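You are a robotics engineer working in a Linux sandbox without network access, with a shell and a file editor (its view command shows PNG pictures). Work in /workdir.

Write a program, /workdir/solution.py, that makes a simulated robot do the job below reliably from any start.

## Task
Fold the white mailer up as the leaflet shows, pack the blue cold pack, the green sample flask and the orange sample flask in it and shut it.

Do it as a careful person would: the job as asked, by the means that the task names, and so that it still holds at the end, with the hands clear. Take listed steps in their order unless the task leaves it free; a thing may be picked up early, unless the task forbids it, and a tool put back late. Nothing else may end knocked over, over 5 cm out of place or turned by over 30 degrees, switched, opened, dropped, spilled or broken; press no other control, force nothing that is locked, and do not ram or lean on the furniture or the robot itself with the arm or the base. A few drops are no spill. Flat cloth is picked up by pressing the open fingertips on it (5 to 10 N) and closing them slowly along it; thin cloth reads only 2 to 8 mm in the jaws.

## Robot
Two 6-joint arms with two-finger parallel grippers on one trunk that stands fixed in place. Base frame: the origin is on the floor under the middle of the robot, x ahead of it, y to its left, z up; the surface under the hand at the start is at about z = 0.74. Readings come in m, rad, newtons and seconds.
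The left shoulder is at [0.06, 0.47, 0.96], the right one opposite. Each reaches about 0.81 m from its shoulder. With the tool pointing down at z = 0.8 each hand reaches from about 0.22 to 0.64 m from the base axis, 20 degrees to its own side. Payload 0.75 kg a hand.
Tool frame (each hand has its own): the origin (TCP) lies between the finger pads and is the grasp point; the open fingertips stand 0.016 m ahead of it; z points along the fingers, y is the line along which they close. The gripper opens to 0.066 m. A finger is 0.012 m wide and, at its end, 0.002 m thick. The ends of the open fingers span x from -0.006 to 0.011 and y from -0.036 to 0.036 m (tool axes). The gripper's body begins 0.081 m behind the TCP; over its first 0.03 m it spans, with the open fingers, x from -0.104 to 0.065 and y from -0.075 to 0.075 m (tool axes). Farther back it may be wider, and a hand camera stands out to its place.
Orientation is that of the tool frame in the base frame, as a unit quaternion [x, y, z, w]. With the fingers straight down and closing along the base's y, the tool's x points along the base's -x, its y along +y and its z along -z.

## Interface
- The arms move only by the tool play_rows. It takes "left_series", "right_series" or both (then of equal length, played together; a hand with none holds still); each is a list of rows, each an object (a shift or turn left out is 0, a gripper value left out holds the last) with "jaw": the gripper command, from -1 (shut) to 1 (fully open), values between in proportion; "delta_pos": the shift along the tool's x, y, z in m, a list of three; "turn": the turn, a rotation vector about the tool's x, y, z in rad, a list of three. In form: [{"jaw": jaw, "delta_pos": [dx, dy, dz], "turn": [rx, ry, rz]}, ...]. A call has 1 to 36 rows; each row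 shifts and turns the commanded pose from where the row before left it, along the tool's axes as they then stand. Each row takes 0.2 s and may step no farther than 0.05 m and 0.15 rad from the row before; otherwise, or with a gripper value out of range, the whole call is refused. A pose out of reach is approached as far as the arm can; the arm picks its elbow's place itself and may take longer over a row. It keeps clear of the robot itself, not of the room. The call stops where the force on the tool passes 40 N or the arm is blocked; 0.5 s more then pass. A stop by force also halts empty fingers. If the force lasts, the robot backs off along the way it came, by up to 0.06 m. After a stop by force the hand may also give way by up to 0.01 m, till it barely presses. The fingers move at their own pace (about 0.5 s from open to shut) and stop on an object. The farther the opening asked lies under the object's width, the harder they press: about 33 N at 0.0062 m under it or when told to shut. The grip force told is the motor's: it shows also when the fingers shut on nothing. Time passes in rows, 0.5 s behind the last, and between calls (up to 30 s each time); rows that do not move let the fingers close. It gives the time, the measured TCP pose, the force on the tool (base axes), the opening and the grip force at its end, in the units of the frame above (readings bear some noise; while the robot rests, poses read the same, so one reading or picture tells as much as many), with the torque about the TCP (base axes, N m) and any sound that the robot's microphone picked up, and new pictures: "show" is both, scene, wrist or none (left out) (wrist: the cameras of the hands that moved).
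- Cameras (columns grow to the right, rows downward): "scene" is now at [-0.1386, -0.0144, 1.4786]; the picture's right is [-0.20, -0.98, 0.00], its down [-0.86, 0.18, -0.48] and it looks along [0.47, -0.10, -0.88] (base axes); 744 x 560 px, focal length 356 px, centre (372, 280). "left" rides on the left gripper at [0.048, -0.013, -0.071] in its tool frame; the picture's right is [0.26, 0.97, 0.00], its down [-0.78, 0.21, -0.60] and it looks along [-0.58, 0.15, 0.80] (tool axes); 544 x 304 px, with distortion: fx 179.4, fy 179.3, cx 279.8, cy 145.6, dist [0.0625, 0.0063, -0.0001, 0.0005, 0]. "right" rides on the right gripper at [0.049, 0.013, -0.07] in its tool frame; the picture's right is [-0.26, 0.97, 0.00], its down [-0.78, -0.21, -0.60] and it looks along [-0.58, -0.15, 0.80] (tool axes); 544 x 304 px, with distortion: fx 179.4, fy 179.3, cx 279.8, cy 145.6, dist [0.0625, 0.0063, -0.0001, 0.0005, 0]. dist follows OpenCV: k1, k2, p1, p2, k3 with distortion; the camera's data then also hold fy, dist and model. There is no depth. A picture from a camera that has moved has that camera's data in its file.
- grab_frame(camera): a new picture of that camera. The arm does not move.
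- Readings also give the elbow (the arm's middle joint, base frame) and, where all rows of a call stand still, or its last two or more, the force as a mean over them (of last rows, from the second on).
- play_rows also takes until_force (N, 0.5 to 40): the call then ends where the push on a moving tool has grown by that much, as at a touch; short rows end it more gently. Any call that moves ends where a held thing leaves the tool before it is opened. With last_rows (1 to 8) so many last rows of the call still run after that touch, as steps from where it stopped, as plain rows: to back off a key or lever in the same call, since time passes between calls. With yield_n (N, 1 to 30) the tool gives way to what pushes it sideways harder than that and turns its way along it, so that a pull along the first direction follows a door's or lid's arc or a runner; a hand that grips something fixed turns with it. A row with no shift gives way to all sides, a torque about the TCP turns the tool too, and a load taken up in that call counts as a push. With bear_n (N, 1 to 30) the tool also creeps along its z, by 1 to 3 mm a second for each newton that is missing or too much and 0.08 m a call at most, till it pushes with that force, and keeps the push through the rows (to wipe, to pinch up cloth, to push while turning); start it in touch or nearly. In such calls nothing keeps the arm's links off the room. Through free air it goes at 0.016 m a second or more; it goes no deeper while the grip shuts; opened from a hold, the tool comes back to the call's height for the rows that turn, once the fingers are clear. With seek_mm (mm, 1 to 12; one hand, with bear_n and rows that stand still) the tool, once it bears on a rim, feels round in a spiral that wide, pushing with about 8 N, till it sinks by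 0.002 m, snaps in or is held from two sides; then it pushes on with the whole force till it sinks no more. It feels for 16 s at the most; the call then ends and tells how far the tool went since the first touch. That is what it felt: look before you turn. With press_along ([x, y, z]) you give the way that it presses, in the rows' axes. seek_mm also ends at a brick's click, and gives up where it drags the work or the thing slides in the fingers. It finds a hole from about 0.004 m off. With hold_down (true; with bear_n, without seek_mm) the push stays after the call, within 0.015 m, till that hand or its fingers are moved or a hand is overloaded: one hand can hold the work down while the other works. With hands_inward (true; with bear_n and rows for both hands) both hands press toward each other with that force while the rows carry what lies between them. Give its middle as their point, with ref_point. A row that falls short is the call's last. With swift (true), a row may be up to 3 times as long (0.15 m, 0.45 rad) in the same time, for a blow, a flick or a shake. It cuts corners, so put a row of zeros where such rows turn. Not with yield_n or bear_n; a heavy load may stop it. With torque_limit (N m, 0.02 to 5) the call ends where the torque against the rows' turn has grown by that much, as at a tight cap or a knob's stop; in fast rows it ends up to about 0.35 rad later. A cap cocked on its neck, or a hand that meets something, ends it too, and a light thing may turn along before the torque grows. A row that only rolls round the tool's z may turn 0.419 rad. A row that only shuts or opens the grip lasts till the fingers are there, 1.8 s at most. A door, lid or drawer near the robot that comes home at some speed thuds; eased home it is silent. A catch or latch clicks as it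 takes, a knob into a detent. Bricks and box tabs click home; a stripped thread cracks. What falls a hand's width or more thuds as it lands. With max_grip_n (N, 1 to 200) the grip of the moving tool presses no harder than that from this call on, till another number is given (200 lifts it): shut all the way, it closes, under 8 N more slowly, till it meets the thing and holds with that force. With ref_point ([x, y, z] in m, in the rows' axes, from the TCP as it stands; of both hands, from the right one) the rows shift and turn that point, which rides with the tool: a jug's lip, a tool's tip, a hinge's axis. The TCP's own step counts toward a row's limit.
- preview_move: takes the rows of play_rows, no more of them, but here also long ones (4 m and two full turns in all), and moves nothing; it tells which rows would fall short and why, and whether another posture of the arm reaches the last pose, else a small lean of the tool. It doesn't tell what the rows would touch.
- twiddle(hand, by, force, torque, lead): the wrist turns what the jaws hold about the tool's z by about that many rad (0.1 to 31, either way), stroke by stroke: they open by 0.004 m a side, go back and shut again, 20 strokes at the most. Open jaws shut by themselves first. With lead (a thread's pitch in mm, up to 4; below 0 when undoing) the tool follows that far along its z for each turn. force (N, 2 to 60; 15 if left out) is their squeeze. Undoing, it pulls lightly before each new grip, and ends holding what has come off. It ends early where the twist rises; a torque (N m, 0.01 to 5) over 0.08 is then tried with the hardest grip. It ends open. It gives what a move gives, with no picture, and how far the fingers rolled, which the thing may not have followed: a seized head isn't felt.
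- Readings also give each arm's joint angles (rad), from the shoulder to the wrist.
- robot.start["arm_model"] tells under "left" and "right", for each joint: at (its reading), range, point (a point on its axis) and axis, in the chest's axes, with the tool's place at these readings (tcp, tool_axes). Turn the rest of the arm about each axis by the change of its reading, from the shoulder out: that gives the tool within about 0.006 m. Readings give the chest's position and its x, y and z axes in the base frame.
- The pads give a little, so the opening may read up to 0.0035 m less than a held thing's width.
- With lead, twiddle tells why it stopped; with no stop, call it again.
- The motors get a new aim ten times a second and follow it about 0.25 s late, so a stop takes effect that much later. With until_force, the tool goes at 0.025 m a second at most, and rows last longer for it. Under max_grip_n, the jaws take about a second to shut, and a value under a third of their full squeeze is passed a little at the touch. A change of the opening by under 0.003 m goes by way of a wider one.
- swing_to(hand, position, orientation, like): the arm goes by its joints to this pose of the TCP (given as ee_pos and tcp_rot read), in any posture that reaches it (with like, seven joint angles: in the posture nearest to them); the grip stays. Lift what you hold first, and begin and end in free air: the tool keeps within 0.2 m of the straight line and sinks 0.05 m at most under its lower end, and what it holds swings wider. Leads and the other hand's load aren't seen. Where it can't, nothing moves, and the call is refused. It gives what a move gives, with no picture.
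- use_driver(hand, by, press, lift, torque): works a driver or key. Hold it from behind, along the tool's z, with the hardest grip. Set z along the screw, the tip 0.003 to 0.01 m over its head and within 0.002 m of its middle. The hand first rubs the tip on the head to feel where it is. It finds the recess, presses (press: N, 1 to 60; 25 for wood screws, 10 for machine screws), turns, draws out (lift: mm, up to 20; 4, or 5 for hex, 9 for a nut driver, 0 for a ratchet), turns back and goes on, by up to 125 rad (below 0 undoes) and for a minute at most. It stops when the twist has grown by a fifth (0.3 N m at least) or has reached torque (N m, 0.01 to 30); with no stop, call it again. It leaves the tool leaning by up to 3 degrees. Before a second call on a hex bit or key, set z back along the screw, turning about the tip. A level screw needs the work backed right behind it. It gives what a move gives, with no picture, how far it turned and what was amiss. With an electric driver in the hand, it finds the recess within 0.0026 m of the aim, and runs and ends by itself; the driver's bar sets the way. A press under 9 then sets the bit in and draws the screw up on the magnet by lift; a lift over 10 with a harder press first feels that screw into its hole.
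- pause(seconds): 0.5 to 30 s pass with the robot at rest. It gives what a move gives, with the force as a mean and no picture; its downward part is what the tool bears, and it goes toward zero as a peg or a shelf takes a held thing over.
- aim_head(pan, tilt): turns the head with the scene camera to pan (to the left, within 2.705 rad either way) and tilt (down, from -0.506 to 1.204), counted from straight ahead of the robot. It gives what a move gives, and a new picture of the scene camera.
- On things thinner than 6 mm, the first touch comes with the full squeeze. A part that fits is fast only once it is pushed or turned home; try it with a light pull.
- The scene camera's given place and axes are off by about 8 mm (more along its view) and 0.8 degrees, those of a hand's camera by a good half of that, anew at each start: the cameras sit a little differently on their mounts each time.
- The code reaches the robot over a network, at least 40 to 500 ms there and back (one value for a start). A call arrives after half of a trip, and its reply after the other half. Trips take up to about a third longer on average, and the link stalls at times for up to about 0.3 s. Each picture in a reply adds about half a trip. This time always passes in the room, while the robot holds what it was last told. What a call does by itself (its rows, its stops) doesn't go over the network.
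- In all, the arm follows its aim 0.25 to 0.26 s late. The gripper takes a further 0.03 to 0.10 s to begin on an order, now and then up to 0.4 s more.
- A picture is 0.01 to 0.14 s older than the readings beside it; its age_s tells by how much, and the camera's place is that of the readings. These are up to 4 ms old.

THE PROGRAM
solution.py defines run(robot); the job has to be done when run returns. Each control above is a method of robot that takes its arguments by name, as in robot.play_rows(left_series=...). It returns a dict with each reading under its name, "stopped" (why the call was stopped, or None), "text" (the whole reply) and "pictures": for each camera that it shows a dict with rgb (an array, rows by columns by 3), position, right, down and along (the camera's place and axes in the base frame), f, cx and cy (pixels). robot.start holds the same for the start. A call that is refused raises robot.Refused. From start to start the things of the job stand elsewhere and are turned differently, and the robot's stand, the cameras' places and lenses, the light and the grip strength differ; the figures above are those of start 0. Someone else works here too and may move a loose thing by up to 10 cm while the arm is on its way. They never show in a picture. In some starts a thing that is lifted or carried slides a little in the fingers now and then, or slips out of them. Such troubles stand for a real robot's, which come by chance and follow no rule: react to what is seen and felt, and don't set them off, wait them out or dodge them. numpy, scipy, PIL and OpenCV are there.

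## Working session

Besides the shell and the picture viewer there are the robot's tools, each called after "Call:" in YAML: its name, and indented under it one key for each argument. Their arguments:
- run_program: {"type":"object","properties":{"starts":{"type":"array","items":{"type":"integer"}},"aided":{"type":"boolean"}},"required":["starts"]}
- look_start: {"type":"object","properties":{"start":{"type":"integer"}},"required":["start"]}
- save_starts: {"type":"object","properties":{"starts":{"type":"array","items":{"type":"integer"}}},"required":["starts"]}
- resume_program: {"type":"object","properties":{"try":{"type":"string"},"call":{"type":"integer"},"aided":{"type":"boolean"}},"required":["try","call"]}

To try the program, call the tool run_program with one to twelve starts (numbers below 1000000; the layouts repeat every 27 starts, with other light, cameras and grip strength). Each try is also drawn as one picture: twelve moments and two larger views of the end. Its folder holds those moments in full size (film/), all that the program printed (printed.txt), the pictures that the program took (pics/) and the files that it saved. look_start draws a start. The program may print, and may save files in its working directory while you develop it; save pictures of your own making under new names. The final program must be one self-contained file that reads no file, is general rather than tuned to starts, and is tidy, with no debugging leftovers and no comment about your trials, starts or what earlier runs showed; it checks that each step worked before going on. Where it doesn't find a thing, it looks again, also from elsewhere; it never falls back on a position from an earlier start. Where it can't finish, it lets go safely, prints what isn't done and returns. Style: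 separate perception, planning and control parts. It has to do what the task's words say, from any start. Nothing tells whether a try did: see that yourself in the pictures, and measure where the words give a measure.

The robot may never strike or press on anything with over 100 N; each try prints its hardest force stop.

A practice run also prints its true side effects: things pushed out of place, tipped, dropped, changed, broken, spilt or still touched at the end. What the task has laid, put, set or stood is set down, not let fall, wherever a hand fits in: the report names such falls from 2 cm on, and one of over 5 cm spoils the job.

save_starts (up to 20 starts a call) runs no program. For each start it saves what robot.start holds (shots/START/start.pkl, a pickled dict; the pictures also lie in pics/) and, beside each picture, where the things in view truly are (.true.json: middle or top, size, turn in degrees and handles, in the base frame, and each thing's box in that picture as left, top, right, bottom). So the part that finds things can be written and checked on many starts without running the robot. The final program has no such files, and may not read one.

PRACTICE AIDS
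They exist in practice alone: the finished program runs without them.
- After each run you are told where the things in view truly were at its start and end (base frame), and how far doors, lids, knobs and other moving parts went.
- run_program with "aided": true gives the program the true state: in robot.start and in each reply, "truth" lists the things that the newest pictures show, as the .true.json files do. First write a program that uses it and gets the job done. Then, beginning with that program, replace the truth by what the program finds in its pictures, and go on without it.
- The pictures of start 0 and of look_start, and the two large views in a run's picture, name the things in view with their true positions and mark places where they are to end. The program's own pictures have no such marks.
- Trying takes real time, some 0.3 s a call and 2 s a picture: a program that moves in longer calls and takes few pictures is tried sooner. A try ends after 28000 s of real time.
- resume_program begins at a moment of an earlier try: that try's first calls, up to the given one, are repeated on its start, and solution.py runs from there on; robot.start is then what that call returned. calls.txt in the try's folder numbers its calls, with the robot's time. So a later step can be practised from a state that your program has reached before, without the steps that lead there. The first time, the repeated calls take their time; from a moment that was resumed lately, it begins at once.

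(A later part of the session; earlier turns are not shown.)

```bash
cd /workdir; cat src/2_percept.py src/3_kin.py src/5_plan.py src/6_job.py; cat tmp/r_AB.py
```

```text
# ----------------------------------------------------------------------------------------
# Perception
# ----------------------------------------------------------------------------------------

def told_pose(picture):
    axes = np.stack([picture["right"], picture["down"], picture["along"]], 1)
    return frame(picture["position"], Rotation.from_matrix(axes).as_matrix())


class View:
    """A picture together with the pose of the camera that took it."""

    def __init__(self, picture, pose):
        self.picture, self.pose = picture, pose
        self.rgb = picture["rgb"].astype(np.float32)
        self.pale = cv2.GaussianBlur(self.rgb.min(2), (0, 0), 0.7)

    def project(self, points, pose=None):
        picture = self.picture
        seen = carry(inverse(self.pose if pose is None else pose), points)
        depth = np.maximum(seen[..., 2], 1e-3)
        x, y = seen[..., 0] / depth, seen[..., 1] / depth
        k1, k2, p1, p2 = picture.get("dist", np.zeros(5))[:4]
        r2 = np.minimum(x * x + y * y, 9)
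        gain = 1 + k1 * r2 + k2 * r2 * r2
        column = x * gain + 2 * p1 * x * y + p2 * (r2 + 2 * x * x)
        row = y * gain + p1 * (r2 + 2 * y * y) + 2 * p2 * x * y
        return np.stack([picture["cx"] + picture["f"] * column - 0.5,
                         picture["cy"] + picture.get("fy", picture["f"]) * row - 0.5], -1)

    def from_above(self, xs, ys, height):
        """The picture laid on a level plane, with rows along xs and columns along ys."""
        grid = np.stack(np.meshgrid(xs, ys, [height], indexing="ij"), -1)[:, :, 0]
        pixels = self.project(grid).astype(np.float32)
        return cv2.remap(self.rgb, pixels[..., 0], pixels[..., 1], cv2.INTER_LINEAR)


def sample(image, pixels):
    return ndimage.map_coordinates(image, [pixels[..., 1], pixels[..., 0]], order=1, cval=np.nan)


def best_offsets(strength, offsets, reach):
    """Per row of edge strengths, the offset of the best edge near the middle and its strength."""
    best = np.clip(np.argmax(strength * np.exp(-0.5 * (offsets / reach) ** 2), 1), 1, len(offsets) - 2)
    before, at, after = (strength[np.arange(len(best)), best + i] for i in (-1, 0, 1))
    bend = before - 2 * at + after
    fine = np.clip(0.5 * (before - after) / np.where(bend < 0, bend, -np.inf), -1, 1)
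    return offsets[best] + fine * (offsets[1] - offsets[0]), at


def fit_edges(project, state, spread, measure, reaches):
    """Fit a state so that the points project(state) fall on edges, in searches that narrow.

    measure(state, reach) gives the edges' pixels, their normals and which of them were found.
    Returns the state, what the edges tell about it (an inverse covariance) and how many fit.
    """
    prior, start = np.diag(1 / np.square(spread)), state
    for reach in reaches:
        edges, normals, found = measure(state, reach)
        scale = max(0.5, reach / 5)
        for _ in range(3):
            pixels = project(state)
            miss = ((edges - pixels) * normals).sum(1)
            slopes = np.stack([((project(state + step) - pixels) * normals).sum(1) / step.sum()
                               for step in np.diag(spread) * 1e-3], 1)
            weight = found / (scale ** 2 + miss ** 2) / 4
            knowledge = slopes.T @ (weight[:, None] * slopes)
            state = state + np.linalg.solve(knowledge + prior, slopes.T @ (weight * miss) - prior @ (state - start))
    return state, knowledge, int((found & (abs(miss) < 1)).sum())


def image_normals(view, points, tangents, outward, pose=None):
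    """The pixels of points on edges, and the edges' normals in the picture on the outward side."""
    pixels = view.project(points, pose)
    along = unit(view.project(points + MM * tangents, pose) - pixels + 1e-9)
    normals = np.stack([along[:, 1], -along[:, 0]], 1)
    side = ((view.project(points + MM * outward, pose) - pixels) * normals).sum(1)
    return pixels, normals * np.where(side < 0, -1, 1)[:, None]


# The corners of a finger in the tool's frame, with y counted from its pad.
FINGER_OUTLINE = [((0.0174, 0.0205, -0.025), (0.0088, 0.0024, 0.017), 14, X),
                  ((0.0088, 0.0001, 0.017), (-0.0009, 0.0001, 0.0169), 6, Z),
                  ((-0.0009, 0.0001, 0.0169), (-0.0194, 0.0052, -0.035), 14, -X)]
OPENING = 0.066


def find_mount(picture, told):
    """A hand camera's true pose in the tool's frame, from where it sees the open fingers."""
    points, tangents, signs = [], [], []
    for side in (1, -1):
        for start, end, count, _ in FINGER_OUTLINE:
            start, end = (np.add(corner, OPENING / 2 * Y) * [1, side, 1] for corner in (start, end))
            shares = np.linspace(0.08, 0.94, count) if count > 6 else np.linspace(0.2, 0.8, count)
            points += [start + share * (end - start) for share in shares]
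            tangents += [unit(end - start)] * count
            signs += [side] * count
    points, tangents, signs = np.array(points), np.array(tangents), np.array(signs)
    view = View(picture, told)

    def outline(step):
        pixels = view.project(points, nudged(told, step))
        along = unit(view.project(points + MM * tangents, nudged(told, step)) - pixels)
        return pixels, np.stack([-along[:, 1], along[:, 0]], 1) * signs[:, None]

    def measure(step, reach):
        pixels, normals = outline(step)
        offsets = np.arange(-reach - 1, reach + 1.1, 0.5)
        line = sample(sharp, pixels[:, None] + offsets[:, None] * normals[:, None])
        offset, strength = best_offsets(np.nan_to_num(line[:, 4:] - line[:, :-4]), offsets[2:-2], np.inf)
        return pixels + offset[:, None] * normals, normals, strength > 15

    sharp = cv2.GaussianBlur(view.rgb[..., 1], (0, 0), 0.7)
    soft = np.log(cv2.GaussianBlur(view.rgb[..., 1], (0, 0), 1.5) + 15)
    steps = np.arange(-0.016, 0.0161, 0.0016)
    shifts = np.stack(np.meshgrid(steps, steps, steps), -1).reshape(-1, 3)
    pixels, normals = view.project(points - shifts[:, None]), outline(np.zeros(6))[1]
    contrast = np.nan_to_num(sample(soft, pixels + 3 * normals) - sample(soft, pixels - 3 * normals))
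    score = np.minimum(contrast, 0.5).mean(1) - np.square(shifts / 0.087).sum(1)
    step = np.r_[shifts[np.argmax(score)], 0, 0, 0]
    step = fit_edges(lambda step: view.project(points, nudged(told, step)), step,
                     [0.01] * 3 + [0.01] * 3, measure, (6, 4, 3, 2))[0]
    return nudged(told, step)


def spot_blank(view):
    """The flat blank's rough place (x, y, yaw) and how well it matches, from a view of the table."""
    cell = 4 * MM
    xs, ys = np.arange(-0.2, 0.9, cell), np.arange(-0.8, 0.6, cell)
    top = view.from_above(xs, ys, TABLE + CARD)
    pale, bright = top.min(2), top.max(2)
    work = np.ix_((xs > 0.22) & (xs < 0.64), abs(ys + 0.15) < 0.4)
    white = np.percentile(pale[work], 90)
    card = (pale > 0.68 * white) & (pale > 0.75 * bright)
    evidence = np.where(card, 1, np.where(bright > 0.4 * white, -1, 0)).astype(np.float32)
    half, best = 88, (-np.inf, None)
    for yaw in range(-60, 61, 3):
        corners = flat_polygon() @ turn(Z, yaw)[:2, :2].T / cell + half
        inside = cv2.fillPoly(np.zeros((2 * half + 1,) * 2, np.float32), [np.int32(corners[:, ::-1].round())], 1)
        pattern = 2 * inside - cv2.dilate(inside, np.ones((13, 13)))
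        score = cv2.matchTemplate(evidence, pattern, cv2.TM_CCORR) / abs(pattern).sum()
        row, column = np.unravel_index(score.argmax(), score.shape)
        if score[row, column] > best[0]:
            best = score[row, column], np.array([xs[row + half], ys[column + half], yaw])
    return best[1], best[0]


def sight_on_blank(view, place, reaches):
    """The camera's pose as the flat blank's outline shows it: pose, inverse covariance, edge count."""
    points, outward = flat_edges()
    points, outward = carry(on_table(place), points), outward @ turn(Z, place[2]).T
    white, bright = np.percentile(view.pale, 97), view.rgb.max(2)

    def measure(step, reach):
        pixels, normals = image_normals(view, points, np.cross(outward, Z), outward, nudged(view.pose, step))
        offsets = np.arange(-reach - 3, reach + 3.1, 0.5)
        lines = pixels[:, None] + offsets[:, None] * normals[:, None]
        pale = sample(view.pale, lines)
        card_on_table = (pale[:, :-12] > 0.55 * white) & (sample(bright, lines)[:, 12:] > 0.36 * white)
        drop = np.nan_to_num((pale[:, 4:-8] - pale[:, 8:-4]) * card_on_table)
        offset, strength = best_offsets(drop, offsets[6:-6], reach)
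        return pixels + offset[:, None] * normals, normals, strength > 0.1 * white

    step, knowledge, count = fit_edges(lambda step: view.project(points, nudged(view.pose, step)), np.zeros(6),
                                       [0.008] * 3 + [0.05] * 3, measure, reaches)
    return nudged(view.pose, step), knowledge, count


class Survey:
    """Finds both arms' errors, the scene camera's pose and the blank's place from sights on the blank."""

    def __init__(self, chains, mounts, scene_pose, place):
        self.chains, self.mounts, self.told_scene, self.first_place = chains, mounts, scene_pose, place
        self.place, self.scene_pose, self.sights = place, scene_pose, []
        arm = Chain.ERROR_SPREAD
        self.spread = np.r_[0.05, 0.05, 10, [0.008] * 3, [0.014] * 3, arm, arm]
        self.state = np.zeros(len(self.spread))

    def add(self, camera, q, pose, knowledge):
        """Take in a camera's pose that was sighted with the blank at its present estimate."""
        play = np.zeros(6) if camera == "scene" else np.square([0.9 * MM] * 3 + [0.004] * 3)
        covariance = np.linalg.inv(knowledge + np.eye(6)) + np.diag(play)
        weights = np.linalg.cholesky(np.linalg.inv(covariance)).T
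        self.sights.append((camera, q, inverse(on_table(self.place)) @ pose, weights))
        self.state = optimize.least_squares(self.misses, self.state, loss="soft_l1", f_scale=2).x
        self.place, self.scene_pose, errors = self._unpack(self.state)
        for hand in HANDS:
            self.chains[hand].error = errors[hand]

    def _unpack(self, state):
        values = state * self.spread
        errors = dict(zip(HANDS, np.split(values[9:], 2)))
        return self.first_place + values[:3], nudged(self.told_scene, values[3:9]), errors

    def misses(self, state):
        place, scene_pose, errors = self._unpack(state)
        misses = [state]
        for camera, q, relative, weights in self.sights:
            pose = scene_pose
            if camera != "scene":
                pose = self.chains[camera].true_pose(q, errors[camera]) @ self.mounts[camera]
            misses.append(weights @ gap(on_table(place) @ relative, pose))
        return np.concatenate(misses)


# ----------------------------------------------------------------------------------------
# Kinematics
# ----------------------------------------------------------------------------------------

class Chain:
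    """One arm's joints, and how far its hand truly lies from where the motors read it."""

    JOINTS = [0, 1, 3, 4, 5, 6]
    # Spread of the errors: joint zeros, shoulder shift, tool shift and tool turn.
    ERROR_SPREAD = np.r_[0.03, 0.01, 0.01, 0.05, 0.035, 0.04, [0.003] * 3, [0.0012] * 3, 0.004, 0.004, 0.01]

    def __init__(self, start, hand):
        model, chest = start["arm_model"][hand], np.array(start["chest position"])
        self.zero = np.array(model["at"])[self.JOINTS]
        self.limits = np.array(model["range"])[self.JOINTS]
        self.points = np.array(model["point"])[self.JOINTS] + chest
        self.axes = unit(np.array(model["axis"])[self.JOINTS])
        axes = Rotation.from_matrix(np.array(model["tool_axes"]).T).as_matrix()
        self.tool = frame(model["tcp"] + chest, axes)
        self.shoulder = self.points[1]
        self.error = np.zeros(len(self.ERROR_SPREAD))

    def links(self, q):
        """The read pose of the tool at joint angles q, its Jacobian and the joints' places."""
        rotation, shift = np.eye(3), np.zeros(3)
        axes, points = np.empty((6, 3)), np.empty((6, 3))
        for i in range(6):
            axes[i], points[i] = rotation @ self.axes[i], rotation @ self.points[i] + shift
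            rotation = rotation @ from_rotvec(self.axes[i] * (q[i] - self.zero[i]))
            shift = points[i] - rotation @ self.points[i]
        pose = frame(shift, rotation) @ self.tool
        return pose, np.vstack([np.cross(axes, pose[:3, 3] - points).T, axes.T]), points

    def read_pose(self, q):
        return self.links(q)[0]

    def true_pose(self, q, error=None):
        error = self.error if error is None else error
        return shifted(self.read_pose(q + error[:6]), error[6:9]) @ frame(error[9:12], from_rotvec(error[12:]))

    def _solve(self, pose, q, offset):
        weights = np.array([1, 1, 1, 0.2, 0.2, 0.2])
        for _ in range(40):
            now, jacobian, _ = self.links(q + offset)
            miss = gap(now, pose) * weights
            if np.linalg.norm(miss) < 5e-5:
                break
            jacobian = jacobian * weights[:, None]
            step = jacobian.T @ np.linalg.solve(jacobian @ jacobian.T + 2e-5 * np.eye(6), miss)
            q = np.clip(q + step * min(1, 0.4 / abs(step).max()), self.limits[:, 0], self.limits[:, 1])
        return q, np.linalg.norm(miss)

    def read_joints(self, pose, near):
        """The joint angles at which the motors read this pose."""
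        return self._solve(pose, near, 0)[0]

    def joints(self, pose, near):
        """The joint angles that truly put the tool at this pose, and by how much they miss it."""
        error = self.error
        flange = shifted(pose @ inverse(frame(error[9:12], from_rotvec(error[12:]))), -error[6:9])
        return self._solve(flange, near, error[:6])

    def posture(self, pose):
        """The joint angles for a pose with the elbow up and the wrist bent down, or None."""
        reach = pose[:3, 3] - 0.2 * pose[:3, 2] - self.shoulder
        heading = np.arctan2(reach[1], reach[0])
        guess = np.array([heading * self.axes[0][2], 0.4, 1.3, 0, 1.4, 0])
        rest = self.read_pose(guess)[:3, :3]
        roll = rest.T @ pose[:3, :3]
        sense = self.axes[5] @ self.tool[:3, 2]
        guess[5] = np.clip(sense * np.arctan2(roll[1, 0] - roll[0, 1], roll[0, 0] + roll[1, 1]), -2.9, 2.9)
        q, miss = self.joints(pose, guess)
        roomy = min((q - self.limits[:, 0]).min(), (self.limits[:, 1] - q).min()) > 0.08
        return q if miss < 0.001 and roomy and q[2] > 0.25 and q[4] > 0.15 else None


# ----------------------------------------------------------------------------------------
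# Planning
# ----------------------------------------------------------------------------------------

REST = {"left": hand_pose([0.32, 0.20, 0.96], -30), "right": hand_pose([0.36, -0.45, 0.95], 10)}

# Poses from which the hands' cameras see the flat blank in widely different postures.
SURVEY_POSES = {
    "left": [hand_pose([0.33, -0.13, 0.86], 0, 40, -30), hand_pose([0.33, -0.02, 0.84], -20, 30, -100),
             hand_pose([0.38, 0.00, 0.87], -90), hand_pose([0.41, 0.03, 0.87], 180, 35, -20),
             hand_pose([0.50, -0.04, 0.85], 180, 30, -80)],
    "right": [hand_pose([0.42, -0.28, 0.85], -130, 35, 60), hand_pose([0.41, -0.38, 0.86], 20, 20, 80),
              hand_pose([0.32, -0.12, 0.86], 50, 10, -100), hand_pose([0.40, -0.36, 0.84], 110, 15, -60),
              hand_pose([0.50, -0.20, 0.86], 170, 5, 30)]}


# ----------------------------------------------------------------------------------------
# The job
# ----------------------------------------------------------------------------------------

class Job:
    def __init__(self, robot):
        self.rig = Rig(robot)
        self.left, self.right = (self.rig.arms[hand] for hand in HANDS)
        self.place = None

    def rest(self, *arms):
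        for arm in arms:
            arm.swing(REST[arm.hand])
        self.rig.move()

    def survey(self):
        """Find the flat blank, and true up the arms and the scene camera against it."""
        rig = self.rig
        self.rest(self.left, self.right)
        view = rig.view("scene")
        place, match = spot_blank(view)
        survey = Survey({hand: arm.chain for hand, arm in rig.arms.items()}, rig.mounts, view.pose, place)
        survey.add("scene", None, *sight_on_blank(view, place, (6, 4, 3, 2, 2))[:2])
        for arm in (self.left, self.right):
            for pose in SURVEY_POSES[arm.hand]:
                arm.swing(pose).wait()
                rig.move()
                pose, knowledge, count = sight_on_blank(rig.view(arm.hand), survey.place, (25, 25, 16, 16, 10, 6, 4, 3, 3))
                print(arm.hand, count, gap(arm.pose @ rig.mounts[arm.hand], pose) * [1e3, 1e3, 1e3, 57, 57, 57])
                if count > 70:
                    survey.add(arm.hand, arm.q, pose, knowledge)
            self.rest(arm)
        self.place, rig.scene_pose = survey.place, survey.scene_pose
        print(survey.place*[1e3,1e3,1], survey.misses(survey.state)[39:].reshape(-1,6), [a.chain.error*1e3 for a in rig.arms.values()])
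def run(robot):
    job=begin(robot,'/workdir/runs/014_start13/ck25.pkl'); rig=job.rig; L,R=job.left,job.right; DRY='DRY' in globals()
    peek(job); rep=reporter(job,L,('Lo','Lt','Li'))
    hold(job,R,0,-20,90,0,0); press(job,R,17); rep('held',a=R)
    flick(job,L,1,5,(8,2),rep)
    g=scoop(job,L,1,rep); unhold(R); rep('free',cam='left'); peek(job); g=L.pose
    checkpoint(job)
    rel=inverse(on_table(job.place))@g; goal=np.array([.30,-.225,0]); T=on_table(goal)
    L.shift(.01*Z).line(shifted(T@rel,.01*Z)).line(T@rel); rep('moved'); print(tstr(rig.robot.last))
    L.line(T@about(np.array([-.134,0,0]),Y,-16)@rel,.08); rep('presented'); print(tstr(rig.robot.last),[t['centre'] for t in rig.robot.last.get('truth',[]) if 'flap' in t['name']])
    job.place=goal; rep=reporter(job,R,('B','lid','flap','Lo'))
    R.swing(shifted(stickB(job,15,70),.03*Z),jaw=-1).line(stickB(job,15,60)).line(stickB(job,15)); rig.move()
    L.line(T@about(np.array([-.134,0,0]),Y,-8)@rel,.08).wait(2,jaw=jaw_for(.04)); L.shift(-.05*L.goal[:3,2]); rep('laid'); print(tstr(rig.robot.last))
    job.place=goal; L.swing(HP(job,0,158,100,90,34,-90),jaw=1).line(HP(job,0,158,40,90,36,-90)).line(HP(job,0,158,3,90,36,-90),.08).shift(O,push=-15*Z); press(job,L,18); rep('held',a=L); t0=15; print(tstr(rig.robot.last))
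    for t in (35,55,72,90,110,130,145,155):
        for tt in np.linspace(t0,t,5)[1:]: R.line(stickB(job,tt))
        t0=t; rep(t); clear(M(job,B=t-4),L.goal,.066,tag=t)
    for t in np.linspace(155,70,10): R.line(stickB(job,t))
    rep('rest')
    for t in np.linspace(70,155,10): R.line(stickB(job,t))
    rep('again'); rig.robot.pause(seconds=10)
    for t in np.linspace(155,70,10): R.line(stickB(job,t))
    rep('rest after dwell')
    checkpoint(job)
```

View /workdir/start0/pics/000_scene.png

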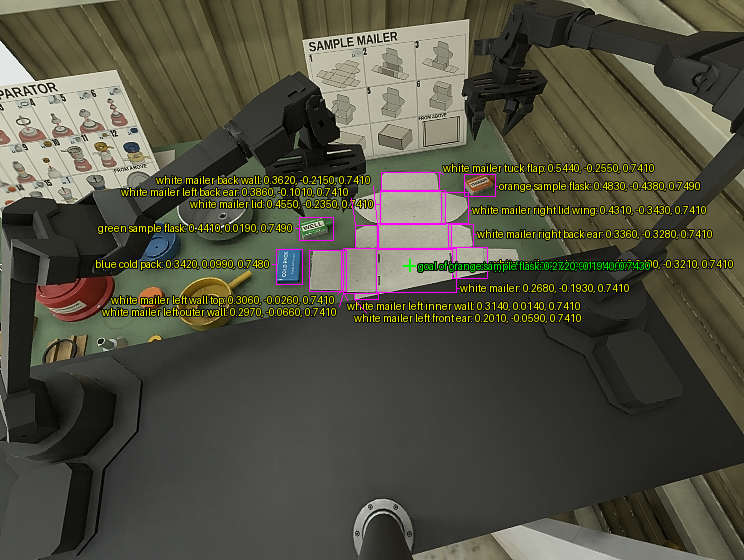

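```bash
cd /workdir; ls runs/057_start13 | head -20; cat runs/056_start13/log.txt | cut -c1-220; echo; cat runs/057_start13/log.txt | cut -c1-220
```

```text
calls.txt
ck128.pkl
ck98.pkl
film
film.png
log.txt
pics
printed.txt
shot079_scene.pkl
shot082_scene.pkl
shot084_scene.pkl
shot086_scene.pkl
shot088_scene.pkl
shot090_scene.pkl
shot092_scene.pkl
shot094_scene.pkl
shot096_scene.pkl
shot098_scene.pkl
shot100_scene.pkl
shot102_scene.pkl
#54 t0 grab scene base [0.294, -0.242, 0.741] yaw -2 tilt 0 | Lo=6 Lt=14 Li=19 
#56 moved  pl [ 303.6 -214.3    0.1] tip [ -0.5 192.1  50.5] goal [  1.7 193.5  48.8] Lo=6.0 Lt=12.8 Li=45.0 F=0.2 B=-0.2 lid=None F [  5. -11.  -4.] w2
      base [0.298, -0.216, 0.742] yaw 0 tilt 0 | Lo=6 Lt=13 Li=45
#58 presented  pl [ 308.7 -211.3    2.1] tip [-14.4 192.   86. ] goal [-15.4 191.1  83.8] Lo=8.6 Lt=10.8 Li=43.0 F=None B=None lid=-1.9 F [  4. -10.  -4.] w2
      base [0.303, -0.213, 0.772] yaw 2 tilt 15 | Lo=9 Lt=11 Li=43 lid=-2
#61 laid  pl [ 305.5 -204.3    0.1] tip [  0.2 190.7  43.9] goal [ -0.3 183.5  48.8] Lo=5.3 Lt=12.3 Li=54.8 F=None B=None lid=6.1 F [-5.  9.  3.] w2
      base [0.3, -0.206, 0.756] yaw 0 tilt 7 | LFe=3 LBe=2 Lo=5 Lt=12 Li=55 lid=6 Rw=1 flap=1
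#63 35  pl [ 299.5 -204.3   -1.8] tip [256.7 -52.3 113. ] goal [256.  -52.7 122.8] Lo=5.3 Lt=11.7 Li=55.6 F=None B=18.8 lid=11.5 F [12. -0. -8.] w0
   clear 35 f+/left inner -1; f-/left inner -1
#65 55  pl [ 296.5 -205.4   -2.5] tip [208.2 -51.5 171.8] goal [206.7 -50.6 180.4] Lo=3.7 Lt=10.2 Li=57.0 F=None B=38.7 lid=11.1 F [10. -1. -7.] w0
   clear 55 f+/left inner -1; f-/left inner 0
#67 72  pl [ 297.6 -205.2   -2.2] tip [146.7 -52.7 195.7] goal [143.  -50.3 200.2] Lo=3.1 Lt=8.8 Li=57.0 F=None B=58.8 lid=9.7 F [10. -1. -5.] w0
   clear 72 f+/left inner -1; f-/left inner 2
#69 90  pl [ 297.6 -205.2   -2.2] tip [ 79.1 -47.  189.9] goal [ 77.7 -46.9 194. ] Lo=0.0 Lt=8.8 Li=57.2 F=None B=78.6 lid=8.8 F [ 8. -0. -4.] w0
   clear 90 f+/left inner -1
#71 110  pl [ 297.5 -205.3   -1.8] tip [ 20.  -42.6 162.9] goal [ 18.3 -42.5 165.3] Lo=0.0 Lt=8.8 Li=57.2 F=None B=99.9 lid=8.1 F [ 9.  0. -3.] w0
   clear 110 f+/left inner -1
#73 130  pl [ 297.5 -205.3   -1.8] tip [-25.7 -40.8 127.6] goal [-27.9 -40.6 130.2] Lo=0.0 Lt=8.8 Li=57.2 F=None B=121.3 lid=7.2 F [ 8.  2. -3.] w0
   clear 130 f+/left inner -1
#75 147  pl [ 297.5 -205.3   -1.8] tip [-58.  -42.5  95.1] goal [-61.3 -41.7  96.6] Lo=0.0 Lt=8.8 Li=57.1 F=0.9 B=136.6 lid=10.7 F [ 7.  2. -2.] w0
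   clear 147 f+/left inner -1
#78 rest  pl [ 297.5 -205.9   -1.9] tip [ 146.7 -139.4  197.2] goal [ 145.8 -140.3  200.2] Lo=-0.0 Lt=8.9 Li=57.0 F=None B=78.3 lid=1.3 F [-9.  2.  4.] w0
      base [0.292, -0.208, 0.742] yaw -2 tilt 0 | B=78 LFe=1 LBe=-1 RBe=-1 Lt=9 Li=57 lid=1 Rw=1 flap=1
== checkpoint 78 
#80 nose up  pl [ 364.5 -199.9   -1.5] tip [-111.5  -66.9  146.7] goal [-116.   -58.2  148.9] Lo=5.3 Lt=13.0 Li=59.3 F=0.8 B=None lid=51.5 F [3. 1. 1.] w66
      base [0.358, -0.203, 0.799] yaw -1 tilt 26 | F=1 LFe=1 LBe=-7 Lo=5 Lt=13 Li=59 Ro=-1 lid=52 Rw=1 flap=1
[[0.27, -0.193, 0.836]] [ 273.7 -215.   807.1]
#82 in  pl [ 375.  -190.7   -1.8] tip [-85.2 -83.9  80.4] goal [-89.4 -67.1  85.6] Lo=5.7 Lt=12.5 Li=56.0 F=0.8 B=None lid=95.5 F [ -4. -10.  -5.] w66
   clear in f+/PLATE 8
#84 shut  pl [ 375.5 -187.7   -2.8] tip [-82.8 -88.1  83. ] goal [-88.5 -71.7  85.6] Lo=3.6 Lt=11.1 Li=56.3 F=19.5 B=None lid=92.4 F [ -4. -10.  -0.] w6
      base [0.369, -0.19, 0.771] yaw -3 tilt 24 | F=20 LFe=1 LBe=-5 Lo=4 Lt=11 Li=56 Ro=-1 lid=92 Rw=1 flap=-28
#86 45  pl [ 371.3 -187.2   -3. ] tip [-80.6 -90.   70.3] goal [-84.4 -72.3  75.3] Lo=2.0 Lt=9.8 Li=58.1 F=34.1 B=None lid=97.3 F [ -8. -15.   6.] w6
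      base [0.365, -0.189, 0.762] yaw -3 tilt 17 | F=34 LFe=1 LBe=-2 Lo=2 Lt=10 Li=58 Ro=-1 lid=97 Rw=1 flap=-44
#88 65  pl [ 367.7 -187.2   -3.6] tip [-73.1 -91.   57.1] goal [-76.1 -72.8  62.5] Lo=1.2 Lt=9.8 Li=58.6 F=57.8 B=None lid=103.9 F [ -8. -15.   4.] w4
      base [0.362, -0.189, 0.753] yaw -4 tilt 9 | F=58 LFe=1 LBe=-2 Lo=1 Lt=10 Li=59 Ro=-1 lid=104 Rw=1 flap=-73
#90 90  pl [ 367.5 -185.2   -3. ] tip [-63.7 -91.3  38.6] goal [-67.8 -73.4  43.5] Lo=0.5 Lt=10.7 Li=59.6 F=83.6 B=None lid=None F [ -9. -16.   7.] w3
      base [0.362, -0.187, 0.742] yaw -3 tilt 0 | F=84 LFe=1 RFe=3 LBe=-2 Lo=0 Lt=11 Li=60 Ro=-1 Rw=1 flap=-106
#92 over  pl [ 364.5 -167.2    0.1] tip [-51.5 -92.2  37. ] goal [-54.3 -87.7  41. ] Lo=None Lt=None Li=34.8 F=103.6 B=None lid=115.2 F [-6. -5.  5.] w3
      base [0.359, -0.169, 0.744] yaw 0 tilt 1 | F=104 RBe=-1 Li=35 Ro=2 lid=115 Rw=1 flap=-128
   clear over f-/front -1; f-/lid 5; f-/flap -1; f-/right front ear -1
#95 back  pl [ 356.7 -165.9    1. ] tip [-60.8 -91.9  39.8] goal [-62.2 -88.1  43.5] Lo=None Lt=-0.4 Li=34.6 F=86.7 B=None lid=106.2 F [5. 4. 2.] w2
      base [0.351, -0.168, 0.744] yaw 1 tilt 1 | F=87 LBe=-1 Li=35 Ro=1 lid=106 Rw=1 flap=-114
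== checkpoint 95 

#79 t0 grab scene base [0.292, -0.208, 0.742] yaw -2 tilt 0 | B=78 LFe=1 LBe=-1 RBe=-1 Lt=9 Li=57 lid=1 Rw=1 flap=1 
#82 moved  pl [ 345.5 -187.     1.2] tip [ -83.4 -162.   199.7] goal [ -83.8 -161.3  200. ] Lo=1.5 Lt=8.7 Li=54.6 F=0.8 B=77.5 lid=1.2 F [5. 3. 2.] w66
      base [0.34, -0.189, 0.742] yaw 1 tilt 1 | F=1 B=78 LFe=1 LBe=-1 Lo=2 Lt=9 Li=55 lid=1 Rw=1
#84 nose up  pl [ 354.9 -186.8    1.2] tip [-115.5  -62.4  146.3] goal [-117.5  -58.   148.9] Lo=2.1 Lt=8.7 Li=53.1 F=0.8 B=69.0 lid=0.7 F [-0. -6.  1.] w66
      base [0.349, -0.189, 0.768] yaw 1 tilt 25 | F=1 B=69 LFe=1 LBe=-1 Lo=2 Lt=9 Li=53 Ro=1 lid=1
[[0.263, -0.191, 0.81]] [ 264.2 -188.6  807.1]
#86 in  pl [ 355.3 -187.2    1.1] tip [-78.9 -60.2  84.5] goal [-81.1 -57.7  85.6] Lo=2.1 Lt=8.7 Li=53.1 F=0.8 B=69.0 lid=None F [-2.  0. -7.] w66
   clear in f+/PLATE 6
#88 shut  pl [ 362.9 -185.6    2.4] tip [-86.3 -58.8  87.7] goal [-90.1 -57.1  85.6] Lo=2.1 Lt=8.3 Li=53.5 F=22.9 B=66.2 lid=None F [-1.  0. -4.] w3
      base [0.357, -0.187, 0.768] yaw 2 tilt 25 | F=23 B=66 LFe=1 LBe=-1 Lo=2 Lt=8 Li=54 Ro=1
#90 45  pl [ 359.9 -185.8    2.3] tip [-83.6 -58.3  75.6] goal [-87.5 -57.1  75.3] Lo=2.1 Lt=8.7 Li=53.8 F=39.5 B=66.2 lid=None F [-4. -5.  6.] w2
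      base [0.354, -0.188, 0.759] yaw 2 tilt 17 | F=40 B=66 LFe=1 LBe=-1 RBe=-1 Lo=2 Lt=9 Li=54 Ro=2
#92 65  pl [ 357.5 -185.8    2.1] tip [-76.5 -58.6  63.3] goal [-80.8 -57.6  62.5] Lo=2.1 Lt=8.9 Li=53.4 F=59.7 B=66.2 lid=None F [-4. -3.  4.] w2
      base [0.352, -0.188, 0.751] yaw 2 tilt 9 | F=60 B=66 LFe=1 LBe=-1 Lo=2 Lt=9 Li=53 Ro=2
#94 90  pl [ 355.3 -185.     2.8] tip [-62.1 -57.6  48.7] goal [-70.5 -57.8  43.5] Lo=2.2 Lt=9.9 Li=52.8 F=87.7 B=66.2 lid=None F [-5. -5. 17.] w2
      base [0.35, -0.187, 0.743] yaw 3 tilt 1 | F=88 B=66 LBe=-1 RBe=-1 Lo=2 Lt=10 Li=53 Ro=1
#96 lean  pl [ 358.5 -186.6    3.7] tip [-72.1 -54.8  44.8] goal [-74.5 -54.9  43.5] Lo=2.1 Lt=8.8 Li=52.5 F=76.9 B=66.2 lid=None F [4. 6. 0.] w7
#98 let go  pl [ 357.5 -188.2    4.3] tip [-71.9 -54.1  44.7] goal [-74.  -52.6  43.5] Lo=0.1 Lt=1.0 Li=31.4 F=76.1 B=66.4 lid=None F [1. 2. 2.] w7
      base [0.352, -0.19, 0.742] yaw 4 tilt 0 | F=76 B=66 LBe=-1 RBe=-1 Lt=1 Li=31 Ro=0
== checkpoint 98 
#100 start  pl [ 357.5 -189.2    3.8] tip [-92.2 121.4  29. ] goal [-91.3 120.   27. ] LFe=1.3 F=76.2 B=66.5 lid=None F [-4. 11.  3.] w0
#102 20  pl [ 366.1 -199.2   -3.4] tip [-79.8 133.5  29.5] goal [-75.6 134.8  27. ] LFe=10.0 F=76.9 B=67.2 lid=None F [-7.  9.  5.] w0
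   clear 20 f+/left front ear 0
#104 60  pl [ 367.1 -201.2   -4.6] tip [-56.3 122.8  29. ] goal [-52.5 122.9  27. ] LFe=41.2 F=77.6 B=67.5 lid=None F [-7. 11.  3.] w0
   clear 60 f+/left front ear -1
#106 100  pl [ 367.1 -201.2   -4.6] tip [-40.4  99.1  26.2] goal [-39.7  96.1  27. ] LFe=82.8 F=77.6 B=67.5 lid=None F [-7. 12.  4.] w0
   clear 100 f+/left front ear 0; f-/left front ear 0
#108 125  pl [ 366.9 -201.2   -4.6] tip [-36.4  82.7  27.2] goal [-41.8  77.6  27. ] LFe=114.4 F=77.5 B=67.5 lid=None F [-7. 13.  3.] w0
   clear 125 f+/left front ear 0; f-/left front ear -1
#110 143  pl [ 356.5 -195.6    0.2] tip [-28.2  67.1  28.4] goal [-32.2  63.9  27. ] LFe=130.6 F=84.0 B=67.1 lid=None F [-4.  8.  4.] w0
   clear 143 f+/left front ear 0; f-/left front ear -1
#113 rest  pl [ 354.7 -195.6    0.4] tip [-25.3 177.5  76.7] goal [-22.3 177.9  77. ] LFe=76.1 F=86.0 B=67.2 lid=None F [  6. -10.  -5.] w0
      base [0.349, -0.197, 0.741] yaw 0 tilt 0 | F=86 B=67 LFe=76 LBe=-1 RBe=-1 Lt=1 Li=31
#115 start  pl [ 354.5 -195.6    0.7] tip [ 92.1 121.7  29.3] goal [ 91.1 119.4  27. ] LBe=2.0 F=86.4 B=68.4 lid=None F [-10.  10.   4.] w0
#117 20  pl [ 353.7 -195.2    1. ] tip [ 55.3 134.4  24.3] goal [ 51.3 131.2  27. ] LBe=14.4 F=86.7 B=90.3 lid=None F [10. -8. -7.] w0
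   clear 20 f-/left back ear -1; cube/left inner -1
#119 60  pl [ 353.5 -195.2    0.8] tip [ 29.5 118.9  23.7] goal [ 26.2 115.3  27. ] LBe=49.8 F=86.9 B=90.2 lid=None F [  6.  -6. -10.] w0
   clear 60 f+/left back ear -0; f-/left back ear -1; cube/left inner 3; mount/left wing -1
#121 100  pl [ 353.5 -195.2    0.8] tip [18.8 89.6 27.4] goal [17.5 86.9 27. ] LBe=97.7 F=86.9 B=82.9 lid=None F [-3.  8.  6.] w0
   clear 100 f+/left back ear 1; f-/left front ear 2; f-/left back ear 0
#123 125  pl [ 353.5 -195.2    0.8] tip [25.  72.5 27.2] goal [22.5 68.9 27. ] LBe=122.6 F=86.9 B=81.5 lid=-0.4 F [-5. 11.  4.] w0
   clear 125 f+/left back ear 0; f-/left front ear -1; f-/left back ear 1
#125 143  pl [ 353.5 -195.2    0.8] tip [33.9 61.6 26.9] goal [30.7 58.1 27. ] LBe=140.7 F=86.9 B=77.2 lid=-0.4 F [-6. 14.  4.] w0
   clear 143 f+/left back ear 0; f-/left front ear -1; f-/left back ear 1; rail/left wing 2
#128 rest  pl [ 353.3 -195.2    1. ] tip [ 16.8 170.2  77.8] goal [ 16.9 171.2  77. ] LBe=82.3 F=87.0 B=74.1 lid=None F [ 6. -8. -6.] w0
      base [0.348, -0.197, 0.741] yaw 1 tilt 0 | F=87 B=74 LFe=76 LBe=82 Lt=1 Li=31
== checkpoint 128 
```

```bash
cd /workdir; cat runs/059_start13/log.txt | cut -c1-240; echo; cat runs/061_start13/log.txt | cut -c1-220; cat tmp/r_long.py
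```

```text
#129 t0 grab scene base [0.344, -0.2, 0.742] yaw 1 tilt 0 | F=88 B=73 LFe=78 LBe=82 Lt=1 Li=31 
#131 start  pl [ 349.5 -198.     1.4] tip [ -1.9 259.4  28. ] goal [ -0. 260.  25.] Lo=0.0 Lt=0.9 Li=30.9 LFe=78.3 LBe=None F=88.0 B=73.4 F [-4.  5.  4.] w0
#133 (195, 26)  pl [ 351.3 -202.2    0.3] tip [ 21.6 212.1  41.3] goal [ -5.4 199.2  26. ] Lo=2.1 Lt=8.2 Li=52.3 LFe=78.2 LBe=82.4 F=88.3 B=73.1 F [-8. 23. 19.] w0
   clear  
#135 (180, 51)  pl [ 350.5 -201.     0.7] tip [ -2.5 186.1  48.5] goal [ -3.2 182.6  51.5] Lo=15.6 Lt=8.1 Li=50.0 LFe=78.2 LBe=82.4 F=88.4 B=73.2 F [ 2. -0. -6.] w0
   clear  f+/left inner 1; f-/left inner 1
#137 (157, 78)  pl [ 352.3 -201.4    0.3] tip [ -4.4 165.2  75. ] goal [ -5.7 160.7  78.1] Lo=32.7 Lt=9.1 Li=51.1 LFe=80.1 LBe=82.4 F=87.0 B=73.2 F [ 1.  3. -6.] w0
   clear  f+/left inner -0; f-/left inner 1
#139 (127, 95)  pl [ 351.7 -201.2    0.3] tip [ -0.9 135.3  96.4] goal [ -4.6 130.4  95.5] Lo=50.5 Lt=9.4 Li=51.7 LFe=84.5 LBe=82.4 F=87.2 B=73.2 F [-6. 11.  2.] w0
   clear  f+/left inner -1; f-/left inner 0
#141 slid  pl [ 314.4 -123.1    0.1] tip [ -5.3 129.5  97.8] goal [ -8.8 128.5  95.5] Lo=53.2 Lt=9.3 Li=53.0 LFe=85.1 LBe=82.4 F=87.5 B=73.1 F [ 5. -8. -1.] w0
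#143 (97, 103)  pl [ 315.2 -122.9   -0.3] tip [ -1.5  98.  105.9] goal [ -1.4  96.4 103.4] Lo=70.6 Lt=9.0 Li=51.7 LFe=87.4 LBe=82.5 F=87.4 B=73.1 F [-4.  7.  2.] w20
   clear  f+/left inner -1
#145 (71, 103)  pl [ 315.2 -122.7   -0.3] tip [  0.2  73.  106.8] goal [ -1.2  71.  103.2] Lo=82.1 Lt=8.6 Li=52.0 LFe=88.7 LBe=86.7 F=87.5 B=72.8 F [-5. 10.  3.] w45
   clear  f+/left inner -1
#147 (50, 100)  pl [ 315.2 -122.7   -0.3] tip [  0.4  52.8 101.8] goal [ -1.1  49.6 100. ] Lo=90.3 Lt=10.4 Li=54.3 LFe=90.0 LBe=90.7 F=87.5 B=72.8 F [-6. 13.  2.] w62
   clear  f+/left inner -1
#149 (39, 84)  pl [ 315.2 -122.3   -0.1] tip [ 1.2 40.1 87. ] goal [-0.9 38.2 84. ] Lo=90.3 Lt=13.2 Li=72.6 LFe=90.0 LBe=90.9 F=87.5 B=72.8 F [-5. 12.  3.] w62
   clear  f+/left inner -1
#151 (41, 62)  pl [ 315.2 -122.3   -0.1] tip [ 1.5 42.1 65.9] goal [-1.  40.2 62. ] Lo=88.9 Lt=12.4 Li=97.5 LFe=89.4 LBe=89.2 F=87.5 B=72.8 F [-5. 11.  3.] w60
   clear  f+/left inner -1
#153 (50, 45)  pl [ 315.2 -122.3   -0.1] tip [ 0.9 48.5 50.4] goal [-1.  49.2 45. ] Lo=89.2 Lt=10.0 Li=117.5 LFe=89.5 LBe=89.3 F=87.5 B=72.8 F [-7. 12.  3.] w48
   clear  f+/left inner -1; f-/left outer 1
#155 (64, 35)  pl [ 315.6 -122.5   -0.8] tip [ 1.  59.5 46.4] goal [-2.2 63.4 35. ] Lo=89.8 Lt=21.3 Li=118.0 LFe=89.5 LBe=89.5 F=87.4 B=73.0 F [-4. 12.  7.] w35
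   clear  f+/left inner -1; f-/left front ear 2; f-/left outer -1; f-/left top 1
#157 shut  pl [ 314.6 -120.5   -0.3] tip [ 0.4 78.5 44.5] goal [-0.7 87.4 33. ] Lo=89.7 Lt=28.6 Li=115.7 LFe=89.5 LBe=89.4 F=87.1 B=73.3 F [-2.  2.  5.] w31
      base [0.309, -0.122, 0.741] yaw 0 tilt 0 | F=87 B=73 LFe=90 LBe=89 Lo=90 Lt=29 Li=115
== checkpoint 158 

#79 t0 grab scene base [0.292, -0.208, 0.742] yaw -2 tilt 0 | B=78 LFe=1 LBe=-1 RBe=-1 Lt=9 Li=57 lid=1 Rw=1 flap=1 
#81 moved  pl [ 331.4 -198.8   -0.2] tip [ 137.5 -190.4  195.7] goal [ 137.7 -191.9  200.2] B=76.8 lid=1.1 LBe=-1.1 RBe=-1.2 Lo=-0.0 Ro=None F [-10.   2.   3.] w0
#83 start  pl [ 332.3 -199.2   -0.2] tip [ 99.6 -25.5  38.2] goal [100.9 -24.5  43.9] B=77.0 lid=1.1 LBe=-1.1 RBe=-1.1 Lo=0.0 Ro=0.0 F [-12.  -4.   4.] w0
   clear 0 mount/table 22
#85 top 140  pl [ 331.5 -199.3   -0.6] tip [ 21.  -28.1  41.9] goal [ 16.7 -24.4  44.3] B=135.5 lid=1.1 LBe=-1.4 RBe=-1.4 Lo=-0.0 Ro=0.0 F [ 9.  3. -3.] w0
   clear 0 f+/back 3; f-/back 2
#87    rest after 0  pl [ 330.8 -199.3   -0.8] tip [ 93.2 -23.7  45.2] goal [ 94.7 -23.4  50.7] B=78.3 lid=1.0 LBe=-1.4 RBe=-1.4 Lo=-0.0 Ro=0.0 F [-12.  -4.   3.] w0
#89 top 140  pl [ 331.3 -199.3   -0.9] tip [ 21.2 -27.4  41.7] goal [ 17.  -24.3  44.3] B=135.5 lid=1.0 LBe=-1.5 RBe=-1.5 Lo=-0.0 Ro=0.0 F [ 9.  2. -2.] w0
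   clear 0 f+/back 3; f-/back 2
#92    rest after 30  pl [ 330.5 -200.2   -1.1] tip [ 93.9 -23.1  45.2] goal [ 95.  -22.   50.7] B=78.3 lid=0.9 LBe=-1.4 RBe=-1.4 Lo=-0.0 Ro=0.0 F [-12.  -3.   3.] w0
#94 top 152  pl [ 330.5 -200.3   -1.1] tip [ 19.9 -26.1  39.1] goal [  9.9 -23.3  34.5] B=138.9 lid=0.9 LBe=-4.3 RBe=-4.3 Lo=-0.0 Ro=0.0 F [7. 1. 7.] w0
   clear 0 f+/back 1; f-/back 1
#96    rest after 0  pl [ 330.3 -200.3   -0.8] tip [ 94.4 -23.1  45.7] goal [ 95.2 -22.4  50.7] B=78.8 lid=0.9 LBe=-1.0 RBe=-1.0 Lo=-0.0 Ro=0.0 F [-12.  -4.   2.] w0
#98 top 165  pl [ 329.5 -200.3   -1.1] tip [ 24.3 -24.6  33.9] goal [  4.7 -23.4  22.3] B=141.4 lid=1.1 LBe=-7.6 RBe=-7.6 Lo=0.0 Ro=0.0 F [ 6. -3. 23.] w0
   clear 0 f+/back -1; f+/lid 4; f-/back -1; f-/lid -0
#100    rest after 0  pl [ 327.6 -201.3   -1.8] tip [ 97.4 -21.1  45.5] goal [ 98.2 -19.7  50.7] B=80.5 lid=1.2 LBe=-1.0 RBe=-1.0 Lo=-0.0 Ro=0.0 F [-12.  -3.   4.] w0
#102 top 165  pl [ 327.5 -201.3   -1.8] tip [ 25.3 -23.   33. ] goal [  7.  -22.3  22.3] B=141.3 lid=1.2 LBe=-7.3 RBe=-7.3 Lo=0.2 Ro=0.0 F [ 6. -3. 23.] w0
   clear 0 f+/back -1; f+/lid 6; f-/back -1; f-/lid 1
#105    rest after 10  pl [ 326.6 -202.3   -1.8] tip [ 97.6 -19.7  45.3] goal [ 99.2 -18.7  50.7] B=88.3 lid=1.3 LBe=-14.9 RBe=-14.9 Lo=-0.0 Ro=0.0 F [-11.  -3.   3.] w0
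#107 later  pl [ 328.5 -202.2   -1.1] tip [ 95.4 -21.   45.3] goal [ 97.  -19.9  50.7] B=88.3 lid=1.3 LBe=-14.9 RBe=-14.9 Lo=-0.0 Ro=0.0 F [-11.  -3.   3.] w0
def run(robot):
    job=begin(robot,'/workdir/runs/014_start13/ck25.pkl'); rig=job.rig; L,R=job.left,job.right; DRY='DRY' in globals()
    peek(job); rep=reporter(job,L,('Lo','Lt','Li'))
    hold(job,R,0,-20,90,0,0); press(job,R,19); R.shift(O,push=R.push+3*Y); rep('held',a=R)
    for C in (7,9):
        stroke1(job,L,1,rep,C); A=ang(job); t=A.get('Lt',6)+A.get('Li',6)+2*A.get('Lo',0)
        if t>7: break
    stroke2(job,L,1,rep,t); A=ang(job); t=A.get('Lt',26)+A.get('Li',26)
    L.shift(.05*Z); unhold(R); rep('free')
    checkpoint(job)
    g=pinch(job,L,bent(job,1,max(t,50)),'left inner',0,222,(0,-1,0),-Z,swing=False); rep('pinched')
    rel=inverse(on_table(job.place))@g; goal=np.array([.30,-.225,0]); T=on_table(goal)
    L.shift(.01*Z).line(shifted(T@rel,.01*Z)).line(T@rel); rep('moved'); print(tstr(rig.robot.last))
    L.line(T@about(np.array([-.134,0,0]),Y,-16)@rel,.08); rep('presented'); print(tstr(rig.robot.last),[t['centre'] for t in rig.robot.last.get('truth',[]) if 'flap' in t['name']])
    job.place=goal; rep=reporter(job,R,('B','lid','flap','Lo'))
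    R.swing(shifted(stickB(job,15,70),.03*Z),jaw=-1).line(stickB(job,15,60)).line(stickB(job,15)); rig.move()
    L.line(T@about(np.array([-.134,0,0]),Y,-8)@rel,.08).wait(2,jaw=jaw_for(.04)); L.shift(-.05*L.goal[:3,2]); rep('laid'); print(tstr(rig.robot.last))
    job.place=goal; hold(job,L,-10,60,-90,38,-90); press(job,L,18); rep('held',a=L); t0=15
    for t in (35,55,72,'move',90,110,130,145,155):
        if t=='move':
            L.shift(O,push=O).shift(.03*Z).line(HP(job,-10,160,90,-90,28,-90)).swing(HP(job,-10,160,90,90,28,-90)).line(HP(job,-10,158,40,90,30,-90)).line(HP(job,-10,158,3,90,30,-90),.08).shift(O,push=-15*Z); press(job,L,20); rep('held',a=L); continue
        for tt in np.linspace(t0,t,5)[1:]: R.line(stickB(job,tt))
        t0=t; rep(t); clear(M(job,B=t-4),L.goal,.066,tag=t)
    for t in np.linspace(155,70,10): R.line(stickB(job,t))
    rep('rest')
    for t in np.linspace(70,155,10): R.line(stickB(job,t))
    rep('again'); rig.robot.pause(seconds=10)
    for t in np.linspace(155,70,10): R.line(stickB(job,t))
    rep('rest after dwell')
    checkpoint(job)
```

View /workdir/tmp/leaf.png

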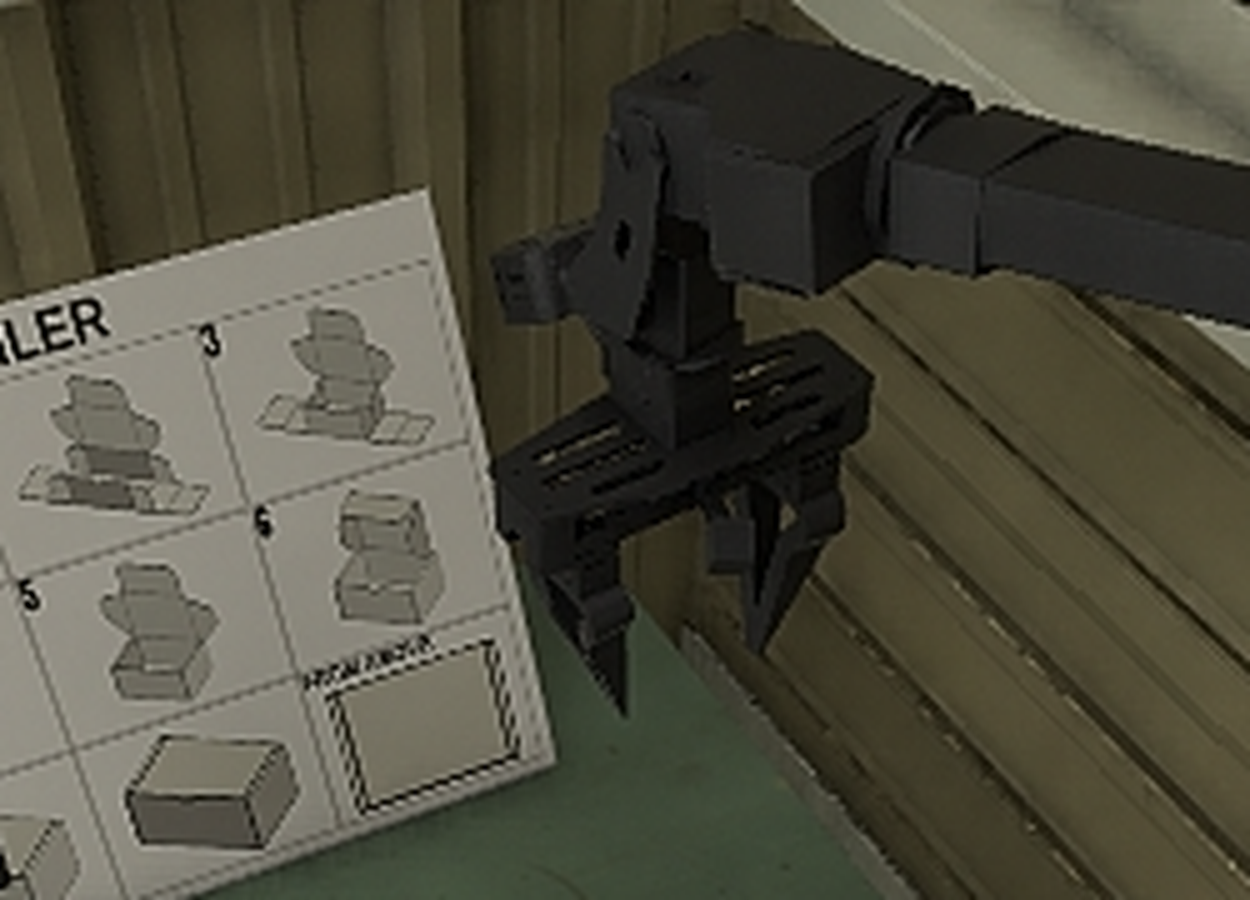

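```bash
cd /workdir; cat dev/mk.sh dev/l.sh dev/dry.py dev/off.py
```

```text
cat src/[0-9]_*.py dev/harness.py - > solution.py
[ "$1" = n ] || python3 dev/dry.py
cat $(ls -d /workdir/runs/* | tail -1)/log.txt
"""kinematic dry run of solution.py from a checkpoint: catches errors and unreachable poses"""
import sys,os,traceback,pickle,re,numpy as np
os.makedirs('/workdir/tmp/dry',exist_ok=True); os.chdir('/workdir/tmp/dry')
src=open('/workdir/solution.py').read(); G={'__name__':'sol','DRY':True}; exec(compile(src,'solution.py','exec'),G)
out=sys.stdout
class Fake:
    class Refused(Exception): pass
    def __init__(s): s.start={}; s.q=None; s.t=0; s.w={'left':.066,'right':.066}; s.pics=pickle.load(open('/workdir/shots/13/start.pkl','rb'))['pictures']
    def reply(s,pics=()):
        r={'time_s':s.t,'stopped':None,'text':'','pictures':{c:s.pics[c] for c in pics}}
        for h,a in s.job.rig.arms.items():
            P=a.chain.read_pose(a.goal_q); q=np.zeros(7); q[[0,1,3,4,5,6]]=a.goal_q
            r.update({h+'_gripper_force':0,h+'_ee_pos':P[:3,3],h+'_tcp_rot':G['Rotation'].from_matrix(P[:3,:3]).as_quat(),h+'_joint angles':q,h+'_ft_force':-a.push,h+'_wrist_torque':[0,0,0],h+'_grip_width':s.w[h]})
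        return r
    def play_rows(s,**k):
        for h in ('left','right'):
            for r in k.get(h+'_series',[]):
                if 'jaw' in r: s.w[h]=.06 if k.get('max_grip_n',200)<20 else (r['jaw']+1)*.033
        s.t+=.2*len(k.get('left_series') or k['right_series'])+.7; return s.reply()
    def pause(s,seconds): s.t+=seconds; return s.reply()
    def grab_frame(s,camera): return {'pictures':{camera:s.pics[camera]},'text':''}
f=Fake(); b=G['begin']
def begin(robot,ck=None):
    f.job=b(robot,ck); return f.job
G['begin']=begin
try: G['run'](f); print('dry ok, sim s',round(f.t),file=out)
except Exception: print(''.join(traceback.format_exc().splitlines(True)[-7:]),file=out)
"""offline access to the code with a checkpoint's calibration"""
import sys,pickle,numpy as np,glob
src=''.join(open(f).read() for f in sorted(glob.glob('/workdir/src/[0-9]_*.py')))+open('/workdir/dev/harness.py').read()
exec(compile(src,'all','exec'),globals())
d=pickle.load(open('/workdir/runs/053_start13/ck85.pkl','rb')); CH={}
for h in HANDS: CH[h]=Chain.__new__(Chain); CH[h].__dict__.update(d['chains'][h])
def sols(h,pose):
    c=CH[h]; out=[]; reach=pose[:3,3]-.2*pose[:3,2]-c.shoulder; hd=np.arctan2(reach[1],reach[0])*c.axes[0][2]
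    for r4 in (-1.5,0,1.5):
        for p in (-1,1):
            for r6 in (-2,0,2):
                q,m=c.joints(pose,np.array([hd,.4,1.3,r4,p,r6]))
                if m<.001 and q[2]>0 and not any(abs(q-o).max()<.05 for o in out): out.append(q)
    return out
```

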